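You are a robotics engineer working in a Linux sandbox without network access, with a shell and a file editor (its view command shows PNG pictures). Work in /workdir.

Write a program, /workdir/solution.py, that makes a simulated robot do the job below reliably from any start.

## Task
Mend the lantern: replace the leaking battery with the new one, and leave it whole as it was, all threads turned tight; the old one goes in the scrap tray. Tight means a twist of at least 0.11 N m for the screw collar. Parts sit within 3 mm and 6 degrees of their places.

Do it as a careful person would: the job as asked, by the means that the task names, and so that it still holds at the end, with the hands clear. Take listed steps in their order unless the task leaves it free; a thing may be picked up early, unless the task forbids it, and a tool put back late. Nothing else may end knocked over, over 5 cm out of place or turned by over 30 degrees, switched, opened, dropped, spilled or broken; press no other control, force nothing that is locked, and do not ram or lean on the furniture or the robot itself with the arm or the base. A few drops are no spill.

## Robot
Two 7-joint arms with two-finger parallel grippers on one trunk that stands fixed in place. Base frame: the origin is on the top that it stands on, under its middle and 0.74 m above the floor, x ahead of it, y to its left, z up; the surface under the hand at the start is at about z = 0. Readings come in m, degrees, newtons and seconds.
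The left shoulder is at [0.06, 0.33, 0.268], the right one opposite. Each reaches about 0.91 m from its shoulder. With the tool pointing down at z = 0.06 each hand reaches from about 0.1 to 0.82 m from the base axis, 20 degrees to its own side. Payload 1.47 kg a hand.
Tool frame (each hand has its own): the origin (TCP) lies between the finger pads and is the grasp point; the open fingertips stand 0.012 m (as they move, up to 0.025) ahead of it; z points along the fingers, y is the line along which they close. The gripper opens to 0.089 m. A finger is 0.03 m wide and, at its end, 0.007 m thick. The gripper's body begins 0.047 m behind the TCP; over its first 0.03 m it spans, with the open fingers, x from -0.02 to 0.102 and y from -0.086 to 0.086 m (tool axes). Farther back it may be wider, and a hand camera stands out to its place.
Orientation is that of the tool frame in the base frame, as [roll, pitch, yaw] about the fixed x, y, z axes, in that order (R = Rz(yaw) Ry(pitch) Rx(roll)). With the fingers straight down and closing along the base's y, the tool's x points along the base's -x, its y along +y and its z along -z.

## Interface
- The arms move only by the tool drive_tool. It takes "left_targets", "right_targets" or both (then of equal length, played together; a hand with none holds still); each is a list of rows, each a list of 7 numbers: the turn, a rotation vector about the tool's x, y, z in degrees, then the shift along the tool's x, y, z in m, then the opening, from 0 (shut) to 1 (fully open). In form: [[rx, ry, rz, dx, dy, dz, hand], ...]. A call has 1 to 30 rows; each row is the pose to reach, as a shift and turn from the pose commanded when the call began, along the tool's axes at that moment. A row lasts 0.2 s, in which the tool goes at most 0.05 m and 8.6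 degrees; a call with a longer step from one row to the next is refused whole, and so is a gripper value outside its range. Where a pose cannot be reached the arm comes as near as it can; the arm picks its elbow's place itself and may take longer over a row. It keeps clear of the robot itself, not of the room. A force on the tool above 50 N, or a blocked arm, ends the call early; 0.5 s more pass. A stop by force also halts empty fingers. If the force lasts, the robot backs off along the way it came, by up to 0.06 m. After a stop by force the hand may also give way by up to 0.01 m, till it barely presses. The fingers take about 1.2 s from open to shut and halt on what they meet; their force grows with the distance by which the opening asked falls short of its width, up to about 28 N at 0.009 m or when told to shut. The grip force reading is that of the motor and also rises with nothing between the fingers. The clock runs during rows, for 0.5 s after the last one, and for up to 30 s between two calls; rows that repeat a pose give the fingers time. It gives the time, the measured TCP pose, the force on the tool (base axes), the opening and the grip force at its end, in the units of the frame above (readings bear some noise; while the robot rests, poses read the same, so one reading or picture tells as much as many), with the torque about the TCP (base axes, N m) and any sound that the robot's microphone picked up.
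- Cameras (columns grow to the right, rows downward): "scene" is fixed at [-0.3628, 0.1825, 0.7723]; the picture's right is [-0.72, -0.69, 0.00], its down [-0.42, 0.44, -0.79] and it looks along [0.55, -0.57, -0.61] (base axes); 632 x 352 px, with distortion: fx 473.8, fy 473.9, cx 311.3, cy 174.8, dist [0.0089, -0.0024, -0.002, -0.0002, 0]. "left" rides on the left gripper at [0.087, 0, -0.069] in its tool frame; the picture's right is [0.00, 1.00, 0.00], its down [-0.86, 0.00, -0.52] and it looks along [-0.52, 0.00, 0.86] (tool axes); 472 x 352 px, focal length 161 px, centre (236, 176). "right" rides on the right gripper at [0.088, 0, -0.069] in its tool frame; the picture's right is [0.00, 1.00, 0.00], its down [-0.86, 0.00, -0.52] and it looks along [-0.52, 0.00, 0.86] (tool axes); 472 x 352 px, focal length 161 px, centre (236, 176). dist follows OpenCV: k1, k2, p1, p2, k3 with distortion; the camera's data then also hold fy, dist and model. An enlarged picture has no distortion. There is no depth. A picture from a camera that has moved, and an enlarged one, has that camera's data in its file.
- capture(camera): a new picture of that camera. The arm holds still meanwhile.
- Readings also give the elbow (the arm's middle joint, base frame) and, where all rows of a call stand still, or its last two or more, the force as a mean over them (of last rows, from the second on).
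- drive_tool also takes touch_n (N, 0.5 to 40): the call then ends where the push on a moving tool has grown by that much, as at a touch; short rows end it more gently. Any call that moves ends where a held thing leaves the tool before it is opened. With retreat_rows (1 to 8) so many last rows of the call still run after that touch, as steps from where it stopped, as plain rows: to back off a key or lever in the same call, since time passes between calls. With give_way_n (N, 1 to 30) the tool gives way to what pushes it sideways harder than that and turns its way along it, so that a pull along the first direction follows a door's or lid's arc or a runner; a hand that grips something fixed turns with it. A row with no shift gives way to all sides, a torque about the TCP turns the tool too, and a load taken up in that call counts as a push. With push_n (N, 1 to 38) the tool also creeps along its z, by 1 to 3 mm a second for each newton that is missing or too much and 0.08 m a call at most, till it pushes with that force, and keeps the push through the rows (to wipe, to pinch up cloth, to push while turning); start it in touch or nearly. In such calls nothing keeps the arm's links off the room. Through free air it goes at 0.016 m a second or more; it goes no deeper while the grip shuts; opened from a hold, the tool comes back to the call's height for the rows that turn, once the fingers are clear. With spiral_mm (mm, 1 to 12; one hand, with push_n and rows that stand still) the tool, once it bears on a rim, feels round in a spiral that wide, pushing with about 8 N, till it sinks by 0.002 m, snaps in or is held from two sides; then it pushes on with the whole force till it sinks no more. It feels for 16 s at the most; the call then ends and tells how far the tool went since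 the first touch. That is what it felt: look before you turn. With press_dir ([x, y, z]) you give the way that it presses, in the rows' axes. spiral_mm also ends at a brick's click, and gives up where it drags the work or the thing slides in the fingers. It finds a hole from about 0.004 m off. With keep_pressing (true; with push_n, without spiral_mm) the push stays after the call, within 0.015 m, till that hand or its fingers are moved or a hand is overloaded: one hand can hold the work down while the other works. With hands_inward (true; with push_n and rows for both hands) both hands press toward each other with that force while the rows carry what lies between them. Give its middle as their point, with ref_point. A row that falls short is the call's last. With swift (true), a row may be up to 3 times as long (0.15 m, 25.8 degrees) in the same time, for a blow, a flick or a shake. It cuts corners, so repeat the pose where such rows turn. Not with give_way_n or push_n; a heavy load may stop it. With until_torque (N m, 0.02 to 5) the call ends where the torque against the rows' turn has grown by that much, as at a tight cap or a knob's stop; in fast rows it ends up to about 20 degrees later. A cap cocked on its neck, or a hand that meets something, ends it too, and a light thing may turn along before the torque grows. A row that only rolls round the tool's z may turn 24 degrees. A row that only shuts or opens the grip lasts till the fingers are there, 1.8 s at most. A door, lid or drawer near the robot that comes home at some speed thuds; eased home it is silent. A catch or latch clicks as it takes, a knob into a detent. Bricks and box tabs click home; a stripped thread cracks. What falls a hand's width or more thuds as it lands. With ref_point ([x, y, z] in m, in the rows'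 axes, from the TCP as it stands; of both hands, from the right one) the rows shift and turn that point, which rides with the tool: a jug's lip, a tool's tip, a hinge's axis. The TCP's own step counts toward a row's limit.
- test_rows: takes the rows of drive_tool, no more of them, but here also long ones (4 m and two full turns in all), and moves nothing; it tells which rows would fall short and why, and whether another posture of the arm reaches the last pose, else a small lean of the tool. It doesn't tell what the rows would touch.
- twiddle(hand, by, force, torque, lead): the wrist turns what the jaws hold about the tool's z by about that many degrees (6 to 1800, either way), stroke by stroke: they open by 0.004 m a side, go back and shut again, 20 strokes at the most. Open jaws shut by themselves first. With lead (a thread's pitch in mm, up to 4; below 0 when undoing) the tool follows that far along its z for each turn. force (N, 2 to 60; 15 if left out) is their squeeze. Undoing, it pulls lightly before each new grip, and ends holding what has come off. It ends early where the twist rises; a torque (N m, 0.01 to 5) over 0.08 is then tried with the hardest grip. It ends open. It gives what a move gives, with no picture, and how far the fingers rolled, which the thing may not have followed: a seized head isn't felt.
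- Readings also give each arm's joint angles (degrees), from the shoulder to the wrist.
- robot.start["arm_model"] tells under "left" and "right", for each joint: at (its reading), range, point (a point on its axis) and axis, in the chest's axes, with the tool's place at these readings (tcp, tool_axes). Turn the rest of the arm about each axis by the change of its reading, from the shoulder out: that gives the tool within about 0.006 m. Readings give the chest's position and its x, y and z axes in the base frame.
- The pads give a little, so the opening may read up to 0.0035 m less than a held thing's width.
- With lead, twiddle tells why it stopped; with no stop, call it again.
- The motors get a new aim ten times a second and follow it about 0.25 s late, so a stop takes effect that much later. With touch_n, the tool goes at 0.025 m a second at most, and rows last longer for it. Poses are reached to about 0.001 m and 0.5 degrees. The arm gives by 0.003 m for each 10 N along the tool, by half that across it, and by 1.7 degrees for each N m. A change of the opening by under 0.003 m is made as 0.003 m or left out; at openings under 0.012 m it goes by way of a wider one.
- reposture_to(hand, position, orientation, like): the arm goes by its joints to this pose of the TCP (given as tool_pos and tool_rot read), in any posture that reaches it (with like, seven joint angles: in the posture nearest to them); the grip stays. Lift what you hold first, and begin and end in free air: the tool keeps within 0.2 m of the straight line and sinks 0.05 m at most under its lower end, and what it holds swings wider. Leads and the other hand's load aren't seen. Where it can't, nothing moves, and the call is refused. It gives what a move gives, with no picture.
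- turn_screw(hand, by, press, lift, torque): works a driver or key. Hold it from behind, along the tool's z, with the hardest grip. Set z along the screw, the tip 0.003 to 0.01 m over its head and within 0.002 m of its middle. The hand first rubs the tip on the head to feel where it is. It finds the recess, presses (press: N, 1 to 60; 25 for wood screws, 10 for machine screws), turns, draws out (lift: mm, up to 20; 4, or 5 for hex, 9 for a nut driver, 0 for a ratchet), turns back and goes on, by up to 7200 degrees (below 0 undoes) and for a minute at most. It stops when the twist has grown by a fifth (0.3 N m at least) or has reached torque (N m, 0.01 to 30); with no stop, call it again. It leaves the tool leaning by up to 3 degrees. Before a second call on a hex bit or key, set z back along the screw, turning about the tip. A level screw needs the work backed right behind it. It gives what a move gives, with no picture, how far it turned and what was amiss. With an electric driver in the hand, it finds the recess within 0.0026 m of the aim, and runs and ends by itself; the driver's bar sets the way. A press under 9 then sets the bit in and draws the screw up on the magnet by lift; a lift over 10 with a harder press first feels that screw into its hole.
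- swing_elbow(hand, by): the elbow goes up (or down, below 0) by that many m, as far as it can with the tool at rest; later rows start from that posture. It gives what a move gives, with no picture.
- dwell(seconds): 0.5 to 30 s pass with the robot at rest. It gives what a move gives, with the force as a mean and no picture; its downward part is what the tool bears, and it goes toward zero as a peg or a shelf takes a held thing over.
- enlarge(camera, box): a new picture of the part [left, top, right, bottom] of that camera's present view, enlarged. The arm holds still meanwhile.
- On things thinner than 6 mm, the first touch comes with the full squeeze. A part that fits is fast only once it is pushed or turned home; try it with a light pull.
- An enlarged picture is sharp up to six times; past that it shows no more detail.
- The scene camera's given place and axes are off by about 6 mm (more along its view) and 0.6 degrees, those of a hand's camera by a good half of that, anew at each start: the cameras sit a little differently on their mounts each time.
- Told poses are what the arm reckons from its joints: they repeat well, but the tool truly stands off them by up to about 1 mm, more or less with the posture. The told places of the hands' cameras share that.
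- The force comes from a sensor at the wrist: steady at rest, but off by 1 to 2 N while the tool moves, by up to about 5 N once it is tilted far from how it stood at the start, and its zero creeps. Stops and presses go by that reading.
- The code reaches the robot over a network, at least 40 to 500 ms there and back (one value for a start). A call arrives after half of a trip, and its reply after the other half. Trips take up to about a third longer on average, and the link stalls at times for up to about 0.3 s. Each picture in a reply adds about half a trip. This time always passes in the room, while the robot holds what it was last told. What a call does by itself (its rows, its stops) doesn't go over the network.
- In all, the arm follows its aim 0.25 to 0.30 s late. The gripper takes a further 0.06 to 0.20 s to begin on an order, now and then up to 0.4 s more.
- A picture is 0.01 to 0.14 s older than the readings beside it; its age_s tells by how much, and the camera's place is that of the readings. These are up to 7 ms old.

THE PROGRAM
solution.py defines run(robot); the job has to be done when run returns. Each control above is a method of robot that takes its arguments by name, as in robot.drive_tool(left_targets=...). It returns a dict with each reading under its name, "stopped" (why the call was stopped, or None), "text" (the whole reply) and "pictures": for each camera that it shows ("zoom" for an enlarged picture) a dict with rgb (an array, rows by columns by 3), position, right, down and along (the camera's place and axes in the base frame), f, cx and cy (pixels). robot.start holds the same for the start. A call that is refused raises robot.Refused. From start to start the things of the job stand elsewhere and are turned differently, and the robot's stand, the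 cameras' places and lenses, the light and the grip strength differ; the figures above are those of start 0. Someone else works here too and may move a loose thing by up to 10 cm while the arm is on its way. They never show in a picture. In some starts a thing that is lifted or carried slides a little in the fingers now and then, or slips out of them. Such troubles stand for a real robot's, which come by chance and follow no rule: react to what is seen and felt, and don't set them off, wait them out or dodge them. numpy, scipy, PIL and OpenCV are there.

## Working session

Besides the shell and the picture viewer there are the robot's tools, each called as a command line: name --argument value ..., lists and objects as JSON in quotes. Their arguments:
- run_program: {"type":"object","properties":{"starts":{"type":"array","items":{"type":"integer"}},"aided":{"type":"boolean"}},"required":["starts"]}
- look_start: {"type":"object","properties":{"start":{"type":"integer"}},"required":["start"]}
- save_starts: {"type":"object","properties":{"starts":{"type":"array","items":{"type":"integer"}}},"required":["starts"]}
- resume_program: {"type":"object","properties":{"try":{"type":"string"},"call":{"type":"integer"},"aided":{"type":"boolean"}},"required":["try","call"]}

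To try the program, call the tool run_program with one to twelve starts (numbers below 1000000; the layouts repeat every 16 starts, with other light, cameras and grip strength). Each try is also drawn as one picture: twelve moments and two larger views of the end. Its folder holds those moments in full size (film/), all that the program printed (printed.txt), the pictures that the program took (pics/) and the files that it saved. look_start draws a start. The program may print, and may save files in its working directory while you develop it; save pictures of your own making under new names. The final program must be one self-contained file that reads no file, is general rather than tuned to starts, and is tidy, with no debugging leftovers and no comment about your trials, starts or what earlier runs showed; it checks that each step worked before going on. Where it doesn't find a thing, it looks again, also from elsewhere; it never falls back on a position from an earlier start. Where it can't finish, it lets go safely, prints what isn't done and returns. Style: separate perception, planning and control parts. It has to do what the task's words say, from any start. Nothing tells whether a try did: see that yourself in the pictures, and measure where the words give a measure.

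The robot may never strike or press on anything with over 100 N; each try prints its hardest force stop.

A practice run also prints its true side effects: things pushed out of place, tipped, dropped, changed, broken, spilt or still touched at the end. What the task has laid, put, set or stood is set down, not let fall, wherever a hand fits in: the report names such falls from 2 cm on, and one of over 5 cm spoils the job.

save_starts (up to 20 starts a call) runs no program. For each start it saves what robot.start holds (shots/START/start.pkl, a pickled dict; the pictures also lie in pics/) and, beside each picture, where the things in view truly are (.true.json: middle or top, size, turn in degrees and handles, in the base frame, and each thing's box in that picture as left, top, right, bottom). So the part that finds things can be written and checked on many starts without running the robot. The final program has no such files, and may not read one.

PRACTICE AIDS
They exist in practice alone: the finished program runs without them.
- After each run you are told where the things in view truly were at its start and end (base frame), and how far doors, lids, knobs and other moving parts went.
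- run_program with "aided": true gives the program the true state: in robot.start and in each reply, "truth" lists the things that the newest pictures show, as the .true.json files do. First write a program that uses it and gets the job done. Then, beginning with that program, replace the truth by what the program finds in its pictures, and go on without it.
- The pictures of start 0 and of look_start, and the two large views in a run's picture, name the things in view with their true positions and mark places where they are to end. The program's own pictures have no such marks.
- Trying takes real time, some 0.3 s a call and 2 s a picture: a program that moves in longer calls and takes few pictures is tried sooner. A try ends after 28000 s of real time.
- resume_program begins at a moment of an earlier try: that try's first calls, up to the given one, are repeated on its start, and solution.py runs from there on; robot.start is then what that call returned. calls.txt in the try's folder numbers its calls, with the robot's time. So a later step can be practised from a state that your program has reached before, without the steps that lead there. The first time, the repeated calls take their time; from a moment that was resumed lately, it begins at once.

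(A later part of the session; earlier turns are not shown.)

View /workdir/runs/002_start1/pics/000_scene.png

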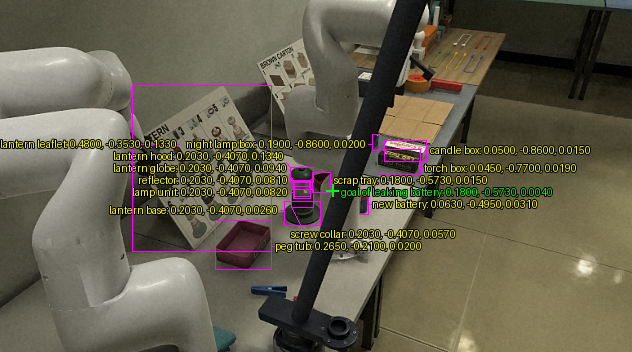

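```bash
cd /workdir; cat > tab.py <<'E'
import json,pickle,numpy as np
from PIL import Image
for s in range(16):
    t=json.load(open(f'shots/{s}/pics/000_scene.true.json'))['things']
    d=pickle.load(open(f'shots/{s}/start.pkl','rb'))
    print('==',s,'L',d['left_tool_pos'],'R',d['right_tool_pos'],d['right_joint angles'], d['chest position'], d['pictures']['scene']['position'])
    for x in t:
        print('   ',x['name'],x.get('centre',x.get('top')),x.get('size'),x.get('yaw'),x.get('foot_top_z'),x.get('box'))
ims=[pickle.load(open(f'shots/{s}/start.pkl','rb'))['pictures']['scene']['rgb'] for s in range(16)]
for k in range(2):
    Image.fromarray(np.vstack([np.hstack(ims[8*k+2*i:8*k+2*i+2]) for i in range(4)])).save(f'pics/scenes{k}.png')
E
python3 tab.py | grep -v -e t-shirt
```

```text
== 0 L [0.4624, -0.0195, 0.2497] R [0.4341, -0.3305, 0.249] [87.5, -61.8, -60.5, 128.1, -50.1, 92.8, -135.7] [-0.0002, -0.0001, 0.2679] [-0.3628  0.1825  0.7723]
    lantern base [0.295, -0.372, 0.026] [0.102, 0.102, 0.052] -124.0 [0.0, 0.052] [262, 201, 295, 229]
    new battery [0.159, -0.344, 0.031] [0.033, 0.033, 0.061] 20.0 [0.0, 0.061] [298, 225, 314, 254]
    lamp unit [0.295, -0.372, 0.082] [0.051, 0.051, 0.059] -124.0 [0.052, 0.111] [266, 182, 281, 199]
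    reflector [0.295, -0.372, 0.081] [0.041, 0.041, 0.013] -124.0 [0.074, 0.087] [267, 184, 281, 197]
    lantern globe [0.295, -0.372, 0.094] [0.051, 0.051, 0.062] -124.0 [0.063, 0.125] [266, 179, 283, 199]
    screw collar [0.295, -0.372, 0.057] [0.059, 0.059, 0.028] -124.0 [0.043, 0.071] [265, 187, 286, 210]
    lantern hood [0.295, -0.372, 0.134] [0.059, 0.059, 0.032] -124.0 [0.118, 0.15] [269, 163, 284, 182]
    scrap tray [0.012, -0.524, 0.004] [0.1, 0.08] 75.0 None None
    lantern leaflet [0.495, -0.44, 0.133] [0.42, 0.193, 0.265] -89.0 [0.0, 0.265] [142, 66, 319, 225]
    peg tub [0.265, -0.21, 0.02] [0.125, 0.09, 0.04] -86.0 [0.0, 0.04] [194, 228, 263, 283]
    clothes peg [0.135, -0.11, 0.008] [0.08, 0.022, 0.016] 22.0 [0.0, 0.016] [213, 308, 253, 330]
== 1 L [0.4564, -0.0743, 0.2276] R [0.0685, -0.7307, 0.2511] [-88.3, -14.1, -0.5, 127.8, -0.1, 66.1, 91.2] [0.0, 0.0001, 0.2681] [-0.2973  0.5308  0.7899]
    lantern base [0.203, -0.407, 0.026] [0.102, 0.102, 0.052] -134.0 [0.0, 0.052] [284, 201, 320, 225]
    new battery [0.063, -0.495, 0.031] [0.033, 0.033, 0.061] 86.0 [0.0, 0.061] [359, 189, 368, 214]
    lamp unit [0.203, -0.407, 0.082] [0.051, 0.051, 0.059] -134.0 [0.052, 0.111] [294, 181, 310, 198]
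    reflector [0.203, -0.407, 0.081] [0.041, 0.041, 0.013] -134.0 [0.074, 0.087] [294, 186, 310, 196]
    lantern globe [0.203, -0.407, 0.094] [0.051, 0.051, 0.062] -134.0 [0.063, 0.125] [293, 180, 310, 198]
    screw collar [0.203, -0.407, 0.057] [0.059, 0.059, 0.028] -134.0 [0.043, 0.071] [291, 189, 313, 207]
    lantern hood [0.203, -0.407, 0.134] [0.059, 0.059, 0.032] -134.0 [0.118, 0.15] [290, 167, 313, 182]
    scrap tray [0.18, -0.573, 0.004] [0.1, 0.08] -125.0 None None
    torch box [0.045, -0.77, 0.019] [0.125, 0.038, 0.038] -2.0 [0.0, 0.038] [377, 149, 420, 174]
    cell box [0.18, -0.77, 0.012] [0.068, 0.048, 0.024] 5.0 [0.0, 0.024] None
    candle box [0.05, -0.86, 0.015] [0.13, 0.046, 0.03] 2.0 [0.0, 0.03] [384, 140, 426, 161]
    night lamp box [0.19, -0.86, 0.02] [0.075, 0.05, 0.04] -4.0 [0.0, 0.04] [372, 134, 379, 150]
    scrap tray [0.18, -0.573, 0.015] [0.11, 0.09, 0.03] -125.0 [0.0, 0.03] [312, 172, 330, 192]
    lantern leaflet [0.48, -0.353, 0.133] [0.42, 0.193, 0.265] -87.0 [0.0, 0.265] [132, 85, 271, 251]
    peg tub [0.265, -0.21, 0.02] [0.125, 0.09, 0.04] -86.0 [0.0, 0.04] [215, 220, 271, 269]
    adaptor box [0.295, -0.89, 0.02] [0.066, 0.05, 0.04] -86.0 [0.0, 0.04] None
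== 2 L [0.4038, 0.4902, 0.3507] R [0.3876, 0.0563, 0.3134] [45.3, 5.4, 4.7, 96.5, -0.5, 78.1, -129.9] [0.0001, 0.0001, 0.2677] [-0.1303  0.0744  0.7987]
    lantern base [0.298, 0.323, 0.026] [0.102, 0.102, 0.052] 129.0 [0.0, 0.052] [385, 229, 412, 246]
    lamp unit [0.298, 0.323, 0.082] [0.051, 0.051, 0.059] 129.0 [0.052, 0.111] None
    reflector [0.298, 0.323, 0.081] [0.041, 0.041, 0.013] 129.0 [0.074, 0.087] None
    lantern globe [0.298, 0.323, 0.094] [0.051, 0.051, 0.062] 129.0 [0.063, 0.125] [402, 222, 410, 229]
    screw collar [0.298, 0.323, 0.057] [0.059, 0.059, 0.028] 129.0 [0.043, 0.071] [398, 223, 411, 234]
    lantern hood [0.298, 0.323, 0.134] [0.059, 0.059, 0.032] 129.0 [0.118, 0.15] [404, 205, 417, 223]
    clothes peg [0.315, 0.05, 0.008] [0.08, 0.022, 0.016] 160.0 [0.0, 0.016] [443, 304, 474, 313]
    clothes peg [0.215, 0.06, 0.008] [0.08, 0.022, 0.016] -158.0 [0.0, 0.016] [418, 306, 438, 332]
    torch box [0.305, 0.72, 0.019] [0.125, 0.038, 0.038] 178.0 [0.0, 0.038] None
    scrap tray [0.163, 0.465, 0.015] [0.11, 0.09, 0.03] -171.0 [0.0, 0.03] None
    peg tub [0.085, 0.16, 0.02] [0.125, 0.09, 0.04] 94.0 [0.0, 0.04] [346, 274, 396, 333]
== 3 L [0.068, 0.7307, 0.2635] R [0.4628, 0.011, 0.2512] [29.4, 10.5, 11.9, 100.4, -2.3, 69.4, -138.1] [0.0001, 0.0001, 0.2681] [0.4599 0.2722 1.0181]
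    lantern base [0.201, 0.382, 0.026] [0.102, 0.102, 0.052] 75.0 [0.0, 0.052] [264, 204, 308, 244]
    new battery [0.143, 0.485, 0.031] [0.033, 0.033, 0.061] 149.0 [0.0, 0.061] [301, 164, 315, 186]
    lamp unit [0.201, 0.382, 0.082] [0.051, 0.051, 0.059] 75.0 [0.052, 0.111] None
    reflector [0.201, 0.382, 0.081] [0.041, 0.041, 0.013] 75.0 [0.074, 0.087] None
    lantern globe [0.201, 0.382, 0.094] [0.051, 0.051, 0.062] 75.0 [0.063, 0.125] [274, 215, 295, 225]
    screw collar [0.201, 0.382, 0.057] [0.059, 0.059, 0.028] 75.0 [0.043, 0.071] [271, 210, 298, 231]
    lantern hood [0.201, 0.382, 0.134] [0.059, 0.059, 0.032] 75.0 [0.118, 0.15] [268, 192, 297, 221]
    scrap tray [0.338, 0.544, 0.004] [0.1, 0.08] -86.0 None None
    adaptor box [0.055, 0.84, 0.02] [0.066, 0.05, 0.04] 94.0 [0.0, 0.04] [384, 59, 419, 94]
    cell box [0.17, 0.72, 0.012] [0.068, 0.048, 0.024] -175.0 [0.0, 0.024] [376, 118, 410, 152]
    night lamp box [0.16, 0.81, 0.02] [0.075, 0.05, 0.04] 176.0 [0.0, 0.04] [400, 92, 438, 132]
    clothes peg [0.315, 0.05, 0.008] [0.08, 0.022, 0.016] 160.0 [0.0, 0.016] [177, 335, 188, 354]
    torch box [0.305, 0.72, 0.019] [0.125, 0.038, 0.038] 178.0 [0.0, 0.038] [405, 149, 455, 203]
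    carton leaflet [-0.154, 0.93, 0.133] [0.42, 0.193, 0.265] 90.0 [0.0, 0.265] [296, -5, 459, 73]
    candle box [0.3, 0.81, 0.015] [0.13, 0.046, 0.03] -178.0 [0.0, 0.03] [430, 127, 484, 182]
    clothes peg [0.215, 0.06, 0.008] [0.08, 0.022, 0.016] -158.0 [0.0, 0.016] [149, 299, 183, 326]
== 4 L [0.3891, -0.0437, 0.3345] R [0.0687, -0.7307, 0.2861] [-79.8, -15.2, -8.0, 122.9, -2.2, 72.1, 93.2] [-0.0001, 0.0002, 0.2679] [-0.471  -1.4915  0.4199]
    lantern base [0.204, -0.385, 0.026] [0.102, 0.102, 0.052] -74.0 [0.0, 0.052] [312, 203, 348, 222]
    new battery [0.245, -0.546, 0.031] [0.033, 0.033, 0.061] -164.0 [0.0, 0.061] [369, 207, 383, 233]
    lamp unit [0.204, -0.385, 0.082] [0.051, 0.051, 0.059] -74.0 [0.052, 0.111] [324, 178, 337, 194]
    reflector [0.204, -0.385, 0.081] [0.041, 0.041, 0.013] -74.0 [0.074, 0.087] [324, 187, 338, 194]
    lantern globe [0.204, -0.385, 0.094] [0.051, 0.051, 0.062] -74.0 [0.063, 0.125] [323, 176, 339, 194]
    screw collar [0.204, -0.385, 0.057] [0.059, 0.059, 0.028] -74.0 [0.043, 0.071] [320, 190, 341, 205]
    lantern hood [0.204, -0.385, 0.134] [0.059, 0.059, 0.032] -74.0 [0.118, 0.15] [320, 165, 341, 178]
    scrap tray [0.065, -0.619, 0.004] [0.1, 0.08] -177.0 None None
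    torch box [0.045, -0.77, 0.019] [0.125, 0.038, 0.038] -2.0 [0.0, 0.038] [330, 255, 394, 291]
    cell box [0.18, -0.77, 0.012] [0.068, 0.048, 0.024] 5.0 [0.0, 0.024] [394, 251, 434, 274]
    scrap tray [0.065, -0.619, 0.015] [0.11, 0.09, 0.03] -177.0 [0.0, 0.03] [302, 232, 361, 264]
    candle box [0.05, -0.86, 0.015] [0.13, 0.046, 0.03] 2.0 [0.0, 0.03] [356, 273, 427, 314]
    night lamp box [0.19, -0.86, 0.02] [0.075, 0.05, 0.04] -4.0 [0.0, 0.04] [425, 257, 473, 292]
    peg tub [0.265, -0.21, 0.02] [0.125, 0.09, 0.04] -86.0 [0.0, 0.04] [297, 181, 341, 205]
    adaptor box [0.295, -0.89, 0.02] [0.066, 0.05, 0.04] -86.0 [0.0, 0.04] [475, 252, 520, 287]
    brown carton left wall [0.11, -1.03, 0.008] None None None [433, 305, 550, 354]
== 5 L [0.1868, 0.7104, 0.3574] R [0.4604, 0.0446, 0.2502] [37.9, 14.5, 5.9, 95.1, -1.6, 70.5, -135.8] [-0.0001, -0.0, 0.268] [-0.1181  0.0512  0.7833]
    lantern base [0.217, 0.301, 0.026] [0.102, 0.102, 0.052] 114.0 [0.0, 0.052] [322, 167, 347, 189]
    new battery [0.285, 0.427, 0.031] [0.033, 0.033, 0.061] 90.0 [0.0, 0.061] None
    lamp unit [0.217, 0.301, 0.082] [0.051, 0.051, 0.059] 114.0 [0.052, 0.111] None
    reflector [0.217, 0.301, 0.081] [0.041, 0.041, 0.013] 114.0 [0.074, 0.087] None
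    lantern globe [0.217, 0.301, 0.094] [0.051, 0.051, 0.062] 114.0 [0.063, 0.125] [330, 165, 343, 174]
    screw collar [0.217, 0.301, 0.057] [0.059, 0.059, 0.028] 114.0 [0.043, 0.071] [328, 165, 344, 179]
    lantern hood [0.217, 0.301, 0.134] [0.059, 0.059, 0.032] 114.0 [0.118, 0.15] [332, 154, 347, 168]
    scrap tray [0.184, 0.507, 0.004] [0.1, 0.08] 176.0 None None
    clothes peg [0.315, 0.05, 0.008] [0.08, 0.022, 0.016] 160.0 [0.0, 0.016] [390, 201, 413, 213]
    cell box [0.17, 0.72, 0.012] [0.068, 0.048, 0.024] -175.0 [0.0, 0.024] [254, 110, 274, 127]
    clothes peg [0.215, 0.06, 0.008] [0.08, 0.022, 0.016] -158.0 [0.0, 0.016] [375, 211, 387, 233]
    night lamp box [0.16, 0.81, 0.02] [0.075, 0.05, 0.04] 176.0 [0.0, 0.04] [243, 105, 261, 117]
    torch box [0.305, 0.72, 0.019] [0.125, 0.038, 0.038] 178.0 [0.0, 0.038] [274, 98, 288, 112]
    candle box [0.3, 0.81, 0.015] [0.13, 0.046, 0.03] -178.0 [0.0, 0.03] None
    adaptor box [0.055, 0.84, 0.02] [0.066, 0.05, 0.04] 94.0 [0.0, 0.04] [217, 104, 238, 124]
    scrap tray [0.184, 0.507, 0.015] [0.11, 0.09, 0.03] 176.0 [0.0, 0.03] None
== 6 L [0.4616, -0.0355, 0.2276] R [0.0681, -0.7306, 0.3282] [-79.6, -15.4, -8.0, 116.3, -2.2, 79.0, 93.2] [-0.0002, 0.0001, 0.2679] [-0.0402 -1.2218  0.3496]
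    lantern base [0.224, -0.383, 0.026] [0.102, 0.102, 0.052] -42.0 [0.0, 0.052] [305, 216, 357, 247]
    new battery [0.073, -0.454, 0.031] [0.033, 0.033, 0.061] 114.0 [0.0, 0.061] [250, 225, 270, 263]
    lamp unit [0.224, -0.383, 0.082] [0.051, 0.051, 0.059] -42.0 [0.052, 0.111] [321, 182, 341, 207]
    reflector [0.224, -0.383, 0.081] [0.041, 0.041, 0.013] -42.0 [0.074, 0.087] [321, 194, 342, 204]
    lantern globe [0.224, -0.383, 0.094] [0.051, 0.051, 0.062] -42.0 [0.063, 0.125] [319, 178, 344, 207]
    screw collar [0.224, -0.383, 0.057] [0.059, 0.059, 0.028] -42.0 [0.043, 0.071] [316, 199, 347, 221]
    lantern hood [0.224, -0.383, 0.134] [0.059, 0.059, 0.032] -42.0 [0.118, 0.15] [316, 162, 347, 181]
    scrap tray [0.172, -0.561, 0.004] [0.1, 0.08] 79.0 None None
    torch box [0.045, -0.77, 0.019] [0.125, 0.038, 0.038] -2.0 [0.0, 0.038] [219, 329, 337, 354]
    cell box [0.18, -0.77, 0.012] [0.068, 0.048, 0.024] 5.0 [0.0, 0.024] [356, 323, 428, 354]
    candle box [0.05, -0.86, 0.015] [0.13, 0.046, 0.03] 2.0 [0.0, 0.03] None
    peg tub [0.265, -0.21, 0.02] [0.125, 0.09, 0.04] -86.0 [0.0, 0.04] [301, 185, 354, 217]
    night lamp box [0.19, -0.86, 0.02] [0.075, 0.05, 0.04] -4.0 [0.0, 0.04] None
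    scrap tray [0.172, -0.561, 0.015] [0.11, 0.09, 0.03] 79.0 [0.0, 0.03] [302, 248, 366, 296]
    lantern leaflet [0.485, -0.395, 0.133] [0.42, 0.193, 0.265] -88.0 [0.0, 0.265] [369, 91, 572, 277]
== 7 L [0.4511, 0.4812, 0.2953] R [0.4609, 0.0394, 0.2637] [35.9, 13.6, 7.7, 94.2, -1.9, 72.4, -136.1] [0.0001, -0.0002, 0.268] [-0.1219  0.0674  0.7951]
    lantern base [0.32, 0.479, 0.026] [0.102, 0.102, 0.052] 81.0 [0.0, 0.052] None
    screw collar [0.32, 0.479, 0.057] [0.059, 0.059, 0.028] 81.0 [0.043, 0.071] None
    lantern hood [0.32, 0.479, 0.134] [0.059, 0.059, 0.032] 81.0 [0.118, 0.15] [362, 157, 374, 168]
    clothes peg [0.315, 0.05, 0.008] [0.08, 0.022, 0.016] 160.0 [0.0, 0.016] [429, 277, 458, 287]
    clothes peg [0.215, 0.06, 0.008] [0.08, 0.022, 0.016] -158.0 [0.0, 0.016] [407, 283, 426, 309]
    torch box [0.305, 0.72, 0.019] [0.125, 0.038, 0.038] 178.0 [0.0, 0.038] [311, 135, 334, 146]
== 8 L [0.4166, 0.5063, 0.3142] R [0.3899, 0.0323, 0.2962] [43.2, 2.2, 4.6, 103.1, -0.2, 74.7, -132.3] [-0.0001, 0.0001, 0.2679] [-0.1145  0.0552  0.7884]
    lantern base [0.235, 0.305, 0.026] [0.102, 0.102, 0.052] 67.0 [0.0, 0.052] [346, 189, 372, 211]
    new battery [0.296, 0.431, 0.031] [0.033, 0.033, 0.061] -36.0 [0.0, 0.061] None
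    lamp unit [0.235, 0.305, 0.082] [0.051, 0.051, 0.059] 67.0 [0.052, 0.111] None
    reflector [0.235, 0.305, 0.081] [0.041, 0.041, 0.013] 67.0 [0.074, 0.087] [356, 185, 364, 191]
    lantern globe [0.235, 0.305, 0.094] [0.051, 0.051, 0.062] 67.0 [0.063, 0.125] [355, 184, 367, 193]
    screw collar [0.235, 0.305, 0.057] [0.059, 0.059, 0.028] 67.0 [0.043, 0.071] [354, 183, 368, 199]
    lantern hood [0.235, 0.305, 0.134] [0.059, 0.059, 0.032] 67.0 [0.118, 0.15] [357, 165, 371, 185]
    clothes peg [0.315, 0.05, 0.008] [0.08, 0.022, 0.016] 160.0 [0.0, 0.016] [426, 232, 454, 247]
    clothes peg [0.215, 0.06, 0.008] [0.08, 0.022, 0.016] -158.0 [0.0, 0.016] [406, 246, 422, 275]
    torch box [0.305, 0.72, 0.019] [0.125, 0.038, 0.038] 178.0 [0.0, 0.038] None
    peg tub [0.085, 0.16, 0.02] [0.125, 0.09, 0.04] 94.0 [0.0, 0.04] [326, 233, 382, 291]
    candle box [0.3, 0.81, 0.015] [0.13, 0.046, 0.03] -178.0 [0.0, 0.03] [261, 99, 279, 112]
== 9 L [0.4612, -0.0291, 0.2712] R [0.0682, -0.7306, 0.3511] [-86.6, -15.0, -1.9, 112.3, -0.5, 82.6, 91.6] [-0.0001, -0.0, 0.268] [-0.2543 -1.2011  0.3987]
    lantern base [0.278, -0.442, 0.026] [0.102, 0.102, 0.052] -118.0 [0.0, 0.052] [359, 217, 407, 246]
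    new battery [0.055, -0.597, 0.031] [0.033, 0.033, 0.061] 52.0 [0.0, 0.061] [312, 257, 332, 299]
    lamp unit [0.278, -0.442, 0.082] [0.051, 0.051, 0.059] -118.0 [0.052, 0.111] [374, 185, 394, 209]
    reflector [0.278, -0.442, 0.081] [0.041, 0.041, 0.013] -118.0 [0.074, 0.087] [374, 197, 394, 207]
    lantern globe [0.278, -0.442, 0.094] [0.051, 0.051, 0.062] -118.0 [0.063, 0.125] [372, 182, 397, 209]
    screw collar [0.278, -0.442, 0.057] [0.059, 0.059, 0.028] -118.0 [0.043, 0.071] [369, 202, 399, 223]
    lantern hood [0.278, -0.442, 0.134] [0.059, 0.059, 0.032] -118.0 [0.118, 0.15] [371, 167, 400, 186]
    scrap tray [0.053, -0.472, 0.004] [0.1, 0.08] -166.0 None None
    torch box [0.045, -0.77, 0.019] [0.125, 0.038, 0.038] -2.0 [0.0, 0.038] [326, 315, 425, 354]
    cell box [0.18, -0.77, 0.012] [0.068, 0.048, 0.024] 5.0 [0.0, 0.024] [425, 303, 487, 348]
    candle box [0.05, -0.86, 0.015] [0.13, 0.046, 0.03] 2.0 [0.0, 0.03] None
    peg tub [0.265, -0.21, 0.02] [0.125, 0.09, 0.04] -86.0 [0.0, 0.04] [300, 180, 355, 214]
    night lamp box [0.19, -0.86, 0.02] [0.075, 0.05, 0.04] -4.0 [0.0, 0.04] [474, 324, 553, 354]
    scrap tray [0.053, -0.472, 0.015] [0.11, 0.09, 0.03] -166.0 [0.0, 0.03] [253, 234, 327, 280]
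    adaptor box [0.295, -0.89, 0.02] [0.066, 0.05, 0.04] -86.0 [0.0, 0.04] [552, 314, 630, 354]
== 10 L [0.4627, -0.0066, 0.3189] R [0.0684, -0.7306, 0.3406] [-85.3, -15.2, -3.0, 114.2, -0.7, 80.9, 91.8] [-0.0001, 0.0002, 0.268] [-0.596  -1.1085  0.9158]
    lantern base [0.25, -0.432, 0.026] [0.102, 0.102, 0.052] -102.0 [0.0, 0.052] [302, 203, 336, 225]
    new battery [-0.031, -0.517, 0.031] [0.033, 0.033, 0.061] -90.0 [0.0, 0.061] [266, 262, 281, 288]
    lamp unit [0.25, -0.432, 0.082] [0.051, 0.051, 0.059] -102.0 [0.052, 0.111] [313, 186, 326, 200]
    reflector [0.25, -0.432, 0.081] [0.041, 0.041, 0.013] -102.0 [0.074, 0.087] [311, 189, 326, 199]
    lantern globe [0.25, -0.432, 0.094] [0.051, 0.051, 0.062] -102.0 [0.063, 0.125] [310, 185, 327, 200]
    screw collar [0.25, -0.432, 0.057] [0.059, 0.059, 0.028] -102.0 [0.043, 0.071] [308, 191, 329, 209]
    lantern hood [0.25, -0.432, 0.134] [0.059, 0.059, 0.032] -102.0 [0.118, 0.15] [308, 172, 329, 186]
    scrap tray [0.104, -0.577, 0.004] [0.1, 0.08] -37.0 None None
    torch box [0.045, -0.77, 0.019] [0.125, 0.038, 0.038] -2.0 [0.0, 0.038] [353, 286, 398, 338]
    cell box [0.18, -0.77, 0.012] [0.068, 0.048, 0.024] 5.0 [0.0, 0.024] [390, 264, 421, 295]
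    candle box [0.05, -0.86, 0.015] [0.13, 0.046, 0.03] 2.0 [0.0, 0.03] [386, 304, 434, 354]
    night lamp box [0.19, -0.86, 0.02] [0.075, 0.05, 0.04] -4.0 [0.0, 0.04] [422, 273, 459, 312]
    scrap tray [0.104, -0.577, 0.015] [0.11, 0.09, 0.03] -37.0 [0.0, 0.03] [303, 242, 351, 279]
    peg tub [0.265, -0.21, 0.02] [0.125, 0.09, 0.04] -86.0 [0.0, 0.04] [254, 163, 291, 197]
    adaptor box [0.295, -0.89, 0.02] [0.066, 0.05, 0.04] -86.0 [0.0, 0.04] [453, 256, 488, 290]
== 11 L [0.0688, 0.7303, 0.2731] R [0.3854, 0.0678, 0.3427] [46.4, 7.3, 4.7, 89.3, -0.6, 83.4, -128.9] [-0.0, 0.0002, 0.2681] [-0.144   0.0558  0.7768]
    lantern base [0.054, 0.497, 0.026] [0.102, 0.102, 0.052] 41.0 [0.0, 0.052] [315, 124, 335, 145]
    new battery [0.175, 0.465, 0.031] [0.033, 0.033, 0.061] 31.0 [0.0, 0.061] None
    lamp unit [0.054, 0.497, 0.082] [0.051, 0.051, 0.059] 41.0 [0.052, 0.111] None
    reflector [0.054, 0.497, 0.081] [0.041, 0.041, 0.013] 41.0 [0.074, 0.087] [324, 121, 334, 127]
    lantern globe [0.054, 0.497, 0.094] [0.051, 0.051, 0.062] 41.0 [0.063, 0.125] [322, 118, 336, 129]
    screw collar [0.054, 0.497, 0.057] [0.059, 0.059, 0.028] 41.0 [0.043, 0.071] [320, 119, 336, 134]
    lantern hood [0.054, 0.497, 0.134] [0.059, 0.059, 0.032] 41.0 [0.118, 0.15] [321, 106, 338, 122]
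    scrap tray [0.299, 0.395, 0.004] [0.1, 0.08] 109.0 None None
    adaptor box [0.055, 0.84, 0.02] [0.066, 0.05, 0.04] 94.0 [0.0, 0.04] [297, 57, 312, 77]
    cell box [0.17, 0.72, 0.012] [0.068, 0.048, 0.024] -175.0 [0.0, 0.024] [328, 76, 347, 91]
    night lamp box [0.16, 0.81, 0.02] [0.075, 0.05, 0.04] 176.0 [0.0, 0.04] [319, 59, 338, 77]
    clothes peg [0.315, 0.05, 0.008] [0.08, 0.022, 0.016] 160.0 [0.0, 0.016] [426, 220, 453, 228]
    torch box [0.305, 0.72, 0.019] [0.125, 0.038, 0.038] 178.0 [0.0, 0.038] [351, 67, 380, 85]
    carton leaflet [-0.154, 0.93, 0.133] [0.42, 0.193, 0.265] 90.0 [0.0, 0.265] [220, -7, 287, 106]
    candle box [0.3, 0.81, 0.015] [0.13, 0.046, 0.03] -178.0 [0.0, 0.03] None
    brown carton left top flap [0.155, 0.98, 0.008] None None None [306, 32, 327, 57]
== 12 L [0.5034, -0.0217, 0.2824] R [0.4342, -0.3304, 0.2817] [64.4, -36.0, -50.7, 126.7, -27.6, 79.3, -154.7] [-0.0001, -0.0, 0.268] [-0.3537 -1.3029  0.8389]
    lantern base [0.258, -0.384, 0.026] [0.102, 0.102, 0.052] -153.0 [0.0, 0.052] [341, 185, 377, 209]
    new battery [0.091, -0.605, 0.031] [0.033, 0.033, 0.061] 107.0 [0.0, 0.061] [341, 245, 355, 272]
    lamp unit [0.258, -0.384, 0.082] [0.051, 0.051, 0.059] -153.0 [0.052, 0.111] [353, 168, 368, 184]
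    reflector [0.258, -0.384, 0.081] [0.041, 0.041, 0.013] -153.0 [0.074, 0.087] [353, 172, 368, 182]
    lantern globe [0.258, -0.384, 0.094] [0.051, 0.051, 0.062] -153.0 [0.063, 0.125] [352, 167, 369, 183]
    screw collar [0.258, -0.384, 0.057] [0.059, 0.059, 0.028] -153.0 [0.043, 0.071] [350, 174, 371, 193]
    lantern hood [0.258, -0.384, 0.134] [0.059, 0.059, 0.032] -153.0 [0.118, 0.15] [350, 154, 372, 168]
    scrap tray [0.024, -0.464, 0.004] [0.1, 0.08] -121.0 None None
    lantern leaflet [0.481, -0.432, 0.133] [0.42, 0.193, 0.265] -95.0 [0.0, 0.265] [370, 79, 516, 238]
    peg tub [0.265, -0.21, 0.02] [0.125, 0.09, 0.04] -86.0 [0.0, 0.04] [310, 145, 355, 181]
== 13 L [0.4606, -0.0424, 0.2278] R [0.0682, -0.7302, 0.3297] [-79.2, -15.5, -8.3, 116.0, -2.2, 79.3, 93.2] [0.0001, 0.0, 0.2681] [-0.7928 -1.44    1.0575]
    lantern base [0.082, -0.5, 0.026] [0.102, 0.102, 0.052] -150.0 [0.0, 0.052] [297, 226, 327, 245]
    new battery [0.062, -0.621, 0.031] [0.033, 0.033, 0.061] -26.0 [0.0, 0.061] [328, 239, 338, 259]
    lamp unit [0.082, -0.5, 0.082] [0.051, 0.051, 0.059] -150.0 [0.052, 0.111] None
    reflector [0.082, -0.5, 0.081] [0.041, 0.041, 0.013] -150.0 [0.074, 0.087] [306, 214, 318, 223]
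    lantern globe [0.082, -0.5, 0.094] [0.051, 0.051, 0.062] -150.0 [0.063, 0.125] [305, 210, 319, 224]
    screw collar [0.082, -0.5, 0.057] [0.059, 0.059, 0.028] -150.0 [0.043, 0.071] [303, 216, 321, 232]
    lantern hood [0.082, -0.5, 0.134] [0.059, 0.059, 0.032] -150.0 [0.118, 0.15] [303, 199, 321, 212]
    scrap tray [0.243, -0.426, 0.004] [0.1, 0.08] -44.0 None None
    torch box [0.045, -0.77, 0.019] [0.125, 0.038, 0.038] -2.0 [0.0, 0.038] [344, 261, 381, 295]
    peg tub [0.265, -0.21, 0.02] [0.125, 0.09, 0.04] -86.0 [0.0, 0.04] [285, 165, 315, 192]
    cell box [0.18, -0.77, 0.012] [0.068, 0.048, 0.024] 5.0 [0.0, 0.024] [379, 248, 403, 271]
    candle box [0.05, -0.86, 0.015] [0.13, 0.046, 0.03] 2.0 [0.0, 0.03] [367, 276, 407, 313]
    night lamp box [0.19, -0.86, 0.02] [0.075, 0.05, 0.04] -4.0 [0.0, 0.04] [401, 256, 430, 285]
    clothes peg [0.135, -0.11, 0.008] [0.08, 0.022, 0.016] 22.0 [0.0, 0.016] [249, 176, 261, 190]
    adaptor box [0.295, -0.89, 0.02] [0.066, 0.05, 0.04] -86.0 [0.0, 0.04] [429, 246, 457, 273]
== 14 L [0.0683, 0.7307, 0.3578] R [0.4557, 0.0799, 0.2735] [41.4, 18.6, 5.6, 85.7, -1.9, 75.8, -132.8] [-0.0001, 0.0, 0.268] [0.5054 0.2119 0.9635]
    lantern base [0.2, 0.38, 0.026] [0.102, 0.102, 0.052] 97.0 [0.0, 0.052] [269, 225, 310, 261]
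    new battery [0.342, 0.463, 0.031] [0.033, 0.033, 0.061] -178.0 [0.0, 0.061] [346, 251, 363, 272]
    lamp unit [0.2, 0.38, 0.082] [0.051, 0.051, 0.059] 97.0 [0.052, 0.111] None
    reflector [0.2, 0.38, 0.081] [0.041, 0.041, 0.013] 97.0 [0.074, 0.087] None
    lantern globe [0.2, 0.38, 0.094] [0.051, 0.051, 0.062] 97.0 [0.063, 0.125] [278, 229, 298, 241]
    screw collar [0.2, 0.38, 0.057] [0.059, 0.059, 0.028] 97.0 [0.043, 0.071] [275, 226, 302, 247]
    lantern hood [0.2, 0.38, 0.134] [0.059, 0.059, 0.032] 97.0 [0.118, 0.15] [273, 208, 300, 235]
    scrap tray [0.267, 0.602, 0.004] [0.1, 0.08] 167.0 None None
    clothes peg [0.315, 0.05, 0.008] [0.08, 0.022, 0.016] 160.0 [0.0, 0.016] None
    adaptor box [0.055, 0.84, 0.02] [0.066, 0.05, 0.04] 94.0 [0.0, 0.04] [372, 92, 402, 123]
    night lamp box [0.16, 0.81, 0.02] [0.075, 0.05, 0.04] 176.0 [0.0, 0.04] [388, 119, 422, 154]
    clothes peg [0.215, 0.06, 0.008] [0.08, 0.022, 0.016] -158.0 [0.0, 0.016] [162, 321, 195, 346]
    cell box [0.17, 0.72, 0.012] [0.068, 0.048, 0.024] -175.0 [0.0, 0.024] [368, 142, 399, 172]
    carton leaflet [-0.154, 0.93, 0.133] [0.42, 0.193, 0.265] 90.0 [0.0, 0.265] [290, -6, 430, 107]
    torch box [0.305, 0.72, 0.019] [0.125, 0.038, 0.038] 178.0 [0.0, 0.038] [397, 167, 444, 216]
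    candle box [0.3, 0.81, 0.015] [0.13, 0.046, 0.03] -178.0 [0.0, 0.03] [416, 149, 468, 196]
== 15 L [0.4629, -0.003, 0.3119] R [0.0686, -0.7303, 0.2611] [-83.1, -14.5, -5.2, 126.4, -1.4, 68.0, 92.4] [-0.0003, -0.0001, 0.268] [-0.0691 -1.177   1.1633]
    lantern base [0.261, -0.494, 0.026] [0.102, 0.102, 0.052] -18.0 [0.0, 0.052] [344, 238, 380, 268]
    new battery [0.098, -0.619, 0.031] [0.033, 0.033, 0.061] 67.0 [0.0, 0.061] None
    lamp unit [0.261, -0.494, 0.082] [0.051, 0.051, 0.059] -18.0 [0.052, 0.111] None
    reflector [0.261, -0.494, 0.081] [0.041, 0.041, 0.013] -18.0 [0.074, 0.087] [356, 233, 371, 244]
    lantern globe [0.261, -0.494, 0.094] [0.051, 0.051, 0.062] -18.0 [0.063, 0.125] [355, 232, 373, 246]
    screw collar [0.261, -0.494, 0.057] [0.059, 0.059, 0.028] -18.0 [0.043, 0.071] [352, 233, 374, 253]
    lantern hood [0.261, -0.494, 0.134] [0.059, 0.059, 0.032] -18.0 [0.118, 0.15] [354, 216, 377, 236]
    scrap tray [0.085, -0.48, 0.004] [0.1, 0.08] 127.0 None None
    torch box [0.045, -0.77, 0.019] [0.125, 0.038, 0.038] -2.0 [0.0, 0.038] [303, 346, 340, 354]
    cell box [0.18, -0.77, 0.012] [0.068, 0.048, 0.024] 5.0 [0.0, 0.024] [350, 334, 385, 354]
    candle box [0.05, -0.86, 0.015] [0.13, 0.046, 0.03] 2.0 [0.0, 0.03] None
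    night lamp box [0.19, -0.86, 0.02] [0.075, 0.05, 0.04] -4.0 [0.0, 0.04] None
    scrap tray [0.085, -0.48, 0.015] [0.11, 0.09, 0.03] 127.0 [0.0, 0.03] [277, 237, 306, 282]
    adaptor box [0.295, -0.89, 0.02] [0.066, 0.05, 0.04] -86.0 [0.0, 0.04] None
    brown carton left wall [0.11, -1.03, 0.008] None None None None
    brown carton left bottom flap [0.025, -1.03, 0.008] None None None None
```

View /workdir/pics/scenes0.png

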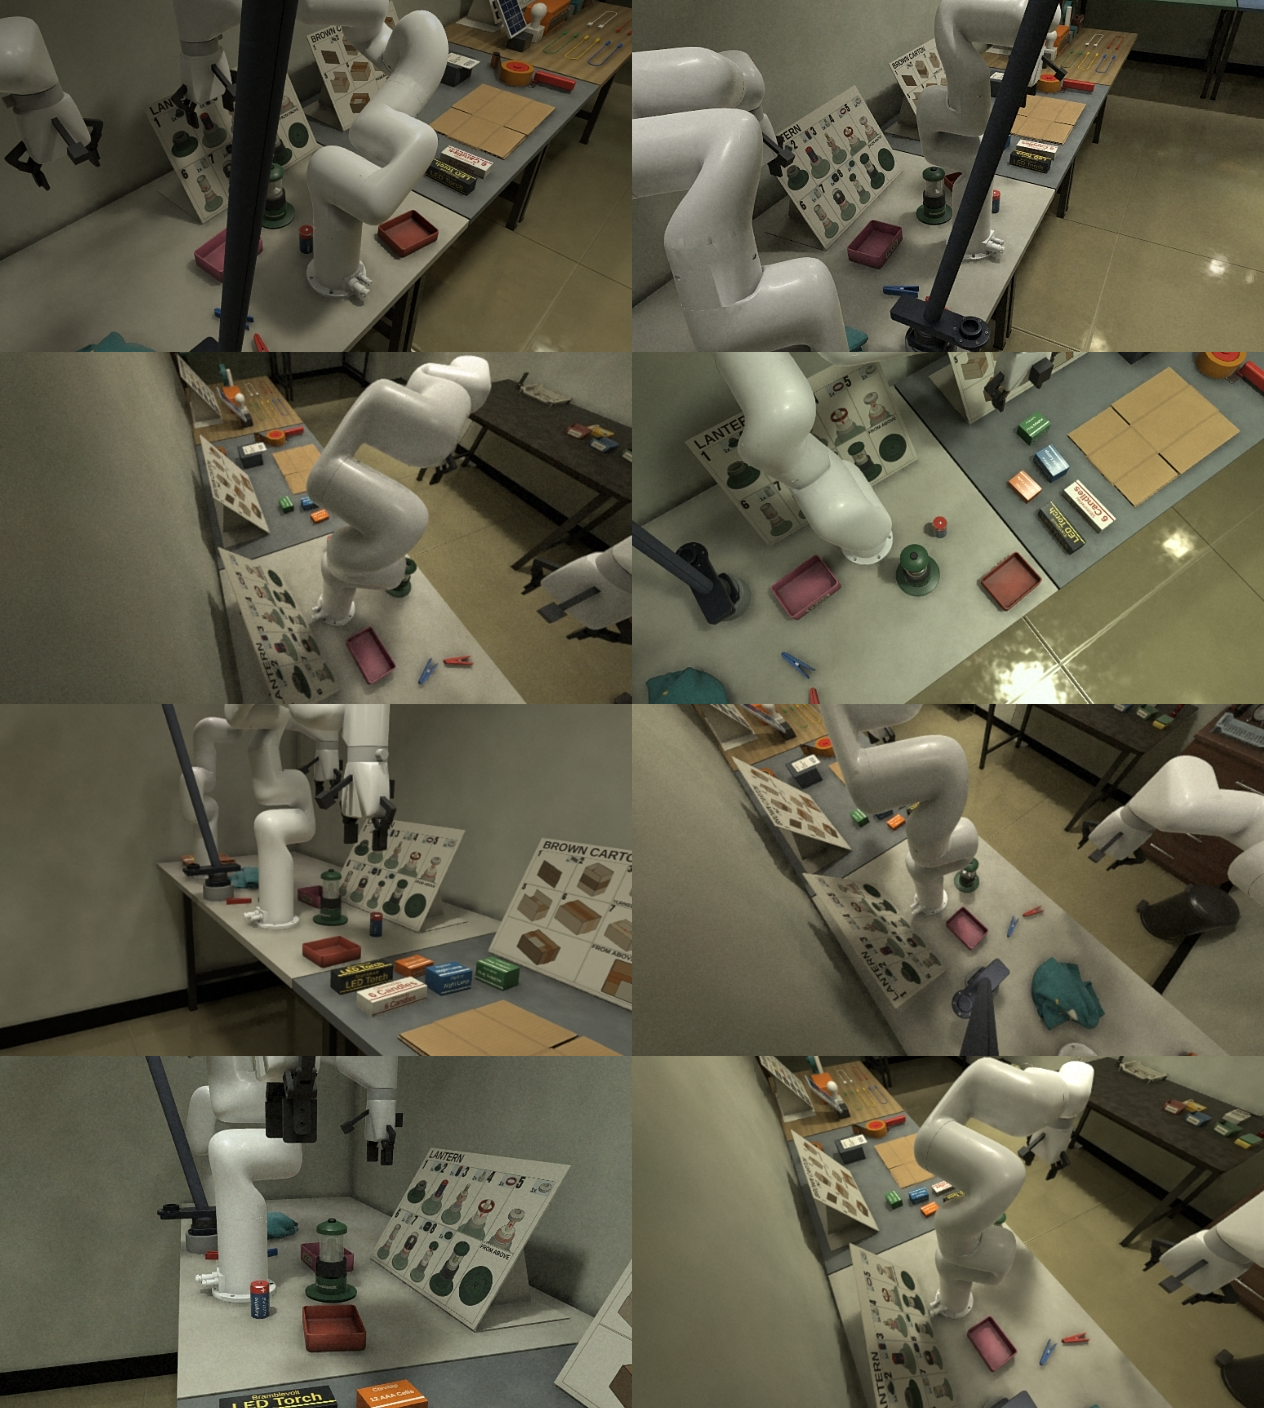

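View /workdir/pics/scenes1.png

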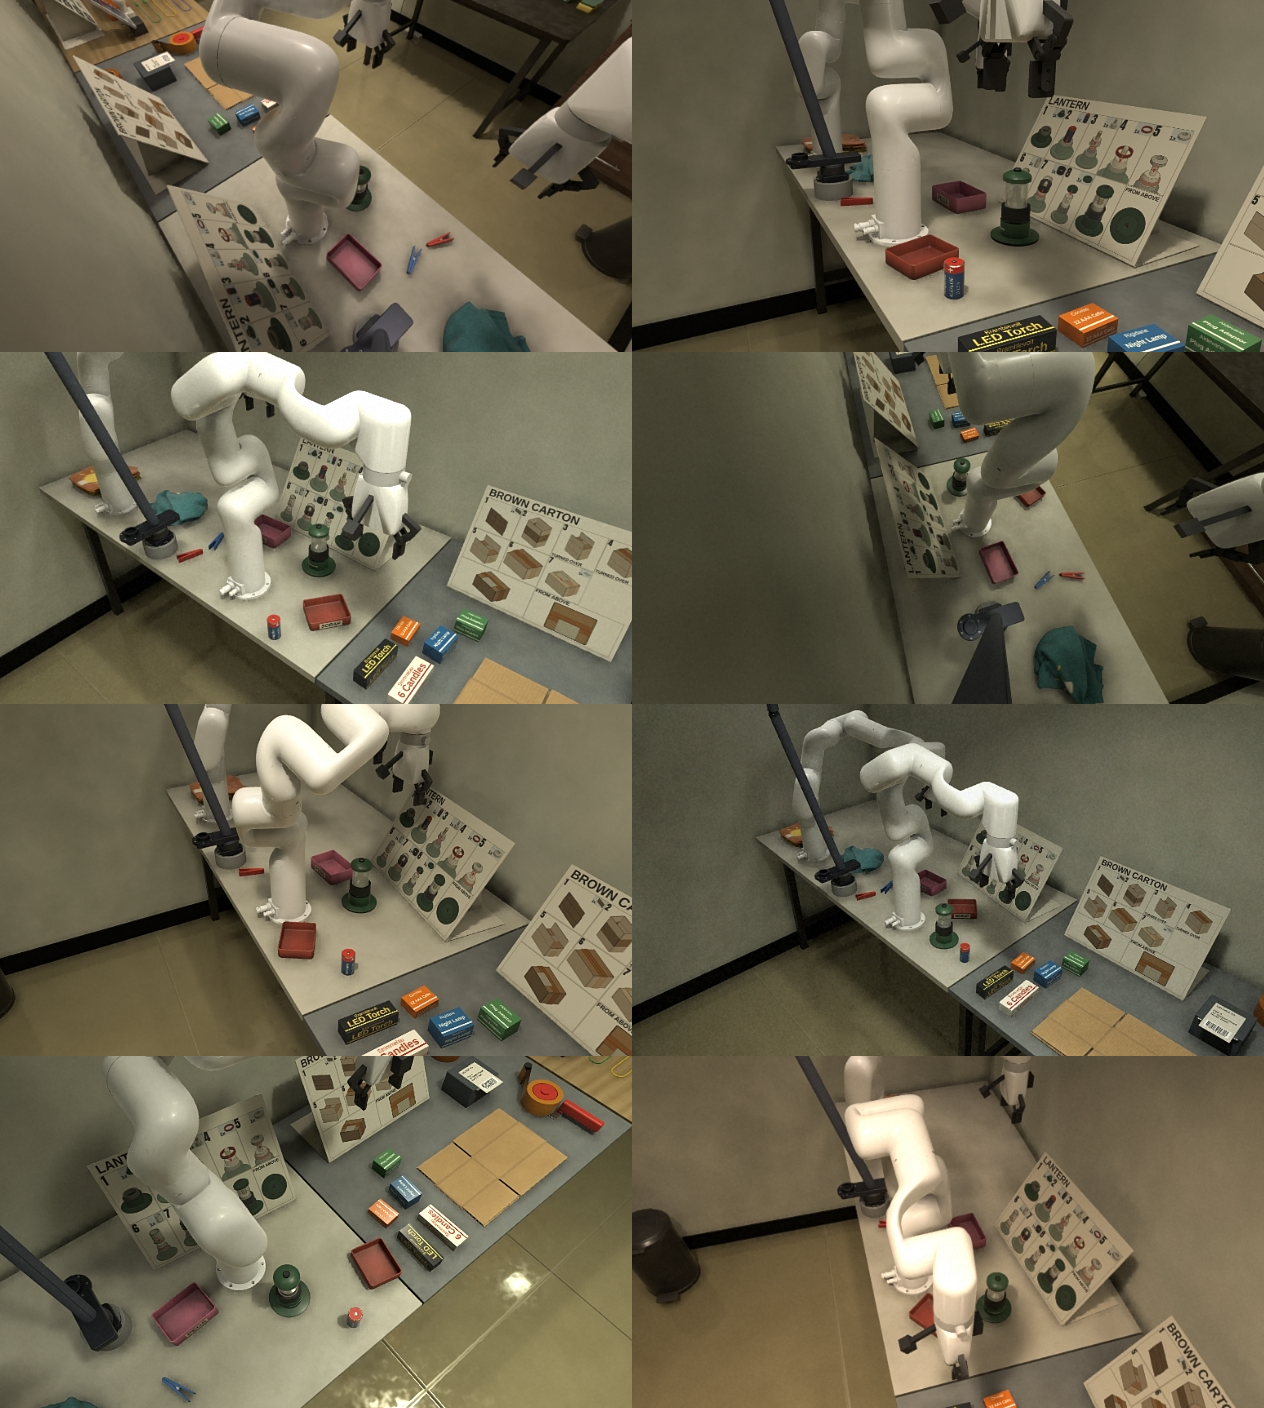

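```bash
cd /workdir; cat > solution.py <<'E'
import numpy as np
from PIL import Image
def run(robot):
    def z(cam,box,name):
        r=robot.enlarge(camera=cam,box=box)
        p=r['pictures']['zoom']
        print(name,{k:(v if k!='rgb' else v.shape) for k,v in p.items()})
        print(r['text'])
        Image.fromarray(p['rgb']).save(name+'.png')
    z('scene',[370,85,575,280],'z_leaf')
    z('scene',[390,95,490,190],'z_leaf_a')
    z('scene',[470,100,575,205],'z_leaf_b')
    z('scene',[370,160,470,250],'z_leaf_c')
    z('scene',[440,175,540,270],'z_leaf_d')
    z('scene',[285,155,380,250],'z_lantern')
    z('scene',[240,215,380,300],'z_bat')
E
```

```text
(no output)
```

run_program --starts '[6]' --aided true

```text
start 6: the program ran to its end; ended at 3 s after 7 calls; force stops 0; side effects: none; picture: runs/003_start6/film.png
truly, at the start (base frame, m): lantern base middle [0.224, -0.383, 0.026], turned -42.0 degrees; new battery middle [0.073, -0.454, 0.031], turned 114.0 degrees; lamp unit middle [0.224, -0.383, 0.082], turned -42.0 degrees; reflector middle [0.224, -0.383, 0.081], turned -42.0 degrees; lantern globe middle [0.224, -0.383, 0.094], turned -42.0 degrees; screw collar middle [0.224, -0.383, 0.057], turned -42.0 degrees; lantern hood middle [0.224, -0.383, 0.134], turned -42.0 degrees; scrap tray top [0.172, -0.561, 0.004], turned 79.0 degrees; torch box middle [0.045, -0.77, 0.019], turned -2.0 degrees; cell box middle [0.18, -0.77, 0.012], turned 5.0 degrees; candle box middle [0.05, -0.86, 0.015], turned 2.0 degrees; peg tub middle [0.265, -0.21, 0.02], turned -86.0 degrees; night lamp box middle [0.19, -0.86, 0.02], turned -4.0 degrees; scrap tray middle [0.172, -0.561, 0.015], turned 79.0 degrees; teal t-shirt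 middle [0.177, 0.13, 0.022], its own corners (two of the hem, then the upper outer ends) [[0.126, 0.107, 0.003], [0.181, 0.136, 0.002], [0.209, 0.068, 0.001], [0.133, 0.245, 0.002]], the middle of its top edge [0.222, 0.165, 0.002], 22% lying open; lantern leaflet middle [0.485, -0.395, 0.133], turned -88.0 degrees
truly, at the end (base frame, m): lantern base middle [0.224, -0.383, 0.026], turned -42.0 degrees; new battery middle [0.073, -0.454, 0.031], turned 114.0 degrees; lamp unit middle [0.224, -0.383, 0.082], turned -42.0 degrees; reflector middle [0.224, -0.383, 0.081], turned -42.0 degrees; lantern globe middle [0.224, -0.383, 0.094], turned -42.0 degrees; screw collar middle [0.224, -0.383, 0.057], turned -42.0 degrees; lantern hood middle [0.224, -0.383, 0.134], turned -42.0 degrees; scrap tray top [0.172, -0.561, 0.004], turned 79.0 degrees; torch box middle [0.045, -0.77, 0.019], turned -2.0 degrees; cell box middle [0.18, -0.77, 0.012], turned 5.0 degrees; candle box middle [0.05, -0.86, 0.015], turned 2.0 degrees; peg tub middle [0.265, -0.21, 0.02], turned -86.0 degrees; night lamp box middle [0.19, -0.86, 0.02], turned -4.0 degrees; scrap tray middle [0.172, -0.561, 0.015], turned 79.0 degrees; teal t-shirt middle [0.177, 0.13, 0.022], its own corners (two of the hem, then the upper outer ends) [[0.126, 0.107, 0.003], [0.181, 0.136, 0.002], [0.209, 0.068, 0.001], [0.133, 0.245, 0.002]], the middle of its top edge [0.222, 0.165, 0.002], 22% lying open; lantern leaflet middle [0.485, -0.395, 0.133], turned -88.0 degrees
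z_leaf {'position': array([-0.0402, -1.2218,  0.3496]), 'right': array([ 0.9682, -0.2501,  0.    ]), 'down': array([-0.059 , -0.2283, -0.9718]), 'along': array([ 0.2431,  0.9409, -0.2358]), 'f': 853.4, 'cx': 50.4, 'cy': 161.3, 'age_s': 0.05, 'rgb': (351, 632, 3)}
1.80 times; it has an f, cx and cy of its own
z_leaf_a {'position': array([-0.0402, -1.2218,  0.3496]), 'right': array([ 0.9682, -0.2501,  0.    ]), 'down': array([-0.059 , -0.2283, -0.9718]), 'along': array([ 0.2431,  0.9409, -0.2358]), 'f': 1751.6, 'cx': -159.4, 'cy': 294.4, 'age_s': 0.074, 'rgb': (351, 632, 3)}
3.70 times; it has an f, cx and cy of its own
z_leaf_b {'position': array([-0.0402, -1.2218,  0.3496]), 'right': array([ 0.9682, -0.2501,  0.    ]), 'down': array([-0.059 , -0.2283, -0.9718]), 'along': array([ 0.2431,  0.9409, -0.2358]), 'f': 1585.6, 'cx': -389.6, 'cy': 249.3, 'age_s': 0.061, 'rgb': (351, 632, 3)}
3.35 times; it has an f, cx and cy of its own
z_leaf_c {'position': array([-0.0402, -1.2218,  0.3496]), 'right': array([ 0.9682, -0.2501,  0.    ]), 'down': array([-0.059 , -0.2283, -0.9718]), 'along': array([ 0.2431,  0.9409, -0.2358]), 'f': 1848.4, 'cx': -108.1, 'cy': 57.4, 'age_s': 0.048, 'rgb': (351, 632, 3)}
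3.90 times; it has an f, cx and cy of its own
z_leaf_d {'position': array([-0.0402, -1.2218,  0.3496]), 'right': array([ 0.9682, -0.2501,  0.    ]), 'down': array([-0.059 , -0.2283, -0.9718]), 'along': array([ 0.2431,  0.9409, -0.2358]), 'f': 1750.1, 'cx': -343.6, 'cy': -1.0, 'age_s': 0.111, 'rgb': (351, 632, 3)}
3.69 times; it has an f, cx and cy of its own
z_lantern {'position': array([-0.0402, -1.2218,  0.3496]), 'right': array([ 0.9682, -0.2501,  0.    ]), 'down': array([-0.059 , -0.2283, -0.9718]), 'along': array([ 0.2431,  0.9409, -0.2358]), 'f': 1750.1, 'cx': 237.6, 'cy': 73.1, 'age_s': 0.058, 'rgb': (351, 632, 3)}
3.69 times; it has an f, cx and cy of its own
z_bat {'position': array([-0.0402, -1.2218,  0.3496]), 'right': array([ 0.9682, -0.2501,  0.    ]), 'down': array([-0.059 , -0.2283, -0.9718]), 'along': array([ 0.2431,  0.9409, -0.2358]), 'f': 1954.7, 'cx': 321.2, 'cy': -165.9, 'age_s': 0.055, 'rgb': (351, 632, 3)}
4.13 times; it has an f, cx and cy of its own
```

```bash
cd /workdir; ls -R runs/003_start6; cat runs/003_start6/calls.txt; cat > mont.py <<'E'
import sys
from PIL import Image
import numpy as np
out=sys.argv[1]; n=int(sys.argv[2]); fs=sys.argv[3:]
ims=[Image.open(f).convert('RGB') for f in fs]
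w=max(i.width for i in ims);h=max(i.height for i in ims)
M=Image.new('RGB',(w*n,h*((len(ims)+n-1)//n)))
for k,i in enumerate(ims): M.paste(i,(w*(k%n),h*(k//n)))
M.save(out)
E
D=$(dirname $(find runs/003_start6 -name z_leaf.png)); python3 mont.py pics/m.png 2 $D/z_leaf_a.png $D/z_leaf_b.png $D/z_leaf_c.png $D/z_leaf_d.png $D/z_lantern.png $D/z_bat.png
```

```text
runs/003_start6:
calls.txt
film
film.png
pics
printed.txt
solution.py
z_bat.png
z_lantern.png
z_leaf.png
z_leaf_a.png
z_leaf_b.png
z_leaf_c.png
z_leaf_d.png

runs/003_start6/film:
00_0s.png
01_0s.png
02_0s.png
03_0s.png
04_0s.png
05_0s.png
06_3s.png
07_3s.png
08_3s.png
09_3s.png
10_3s.png
11_3s.png

runs/003_start6/pics:
000_left.json
000_left.png
000_right.json
000_right.png
000_scene.json
000_scene.png
001_zoom.json
001_zoom.png
002_zoom.json
002_zoom.png
003_zoom.json
003_zoom.png
004_zoom.json
004_zoom.png
005_zoom.json
005_zoom.png
006_zoom.json
006_zoom.png
007_zoom.json
007_zoom.png
1 0.1 s enlarge
2 0.6 s enlarge
3 1.2 s enlarge
4 1.7 s enlarge
5 2.2 s enlarge
6 2.7 s enlarge
7 3.2 s enlarge
```

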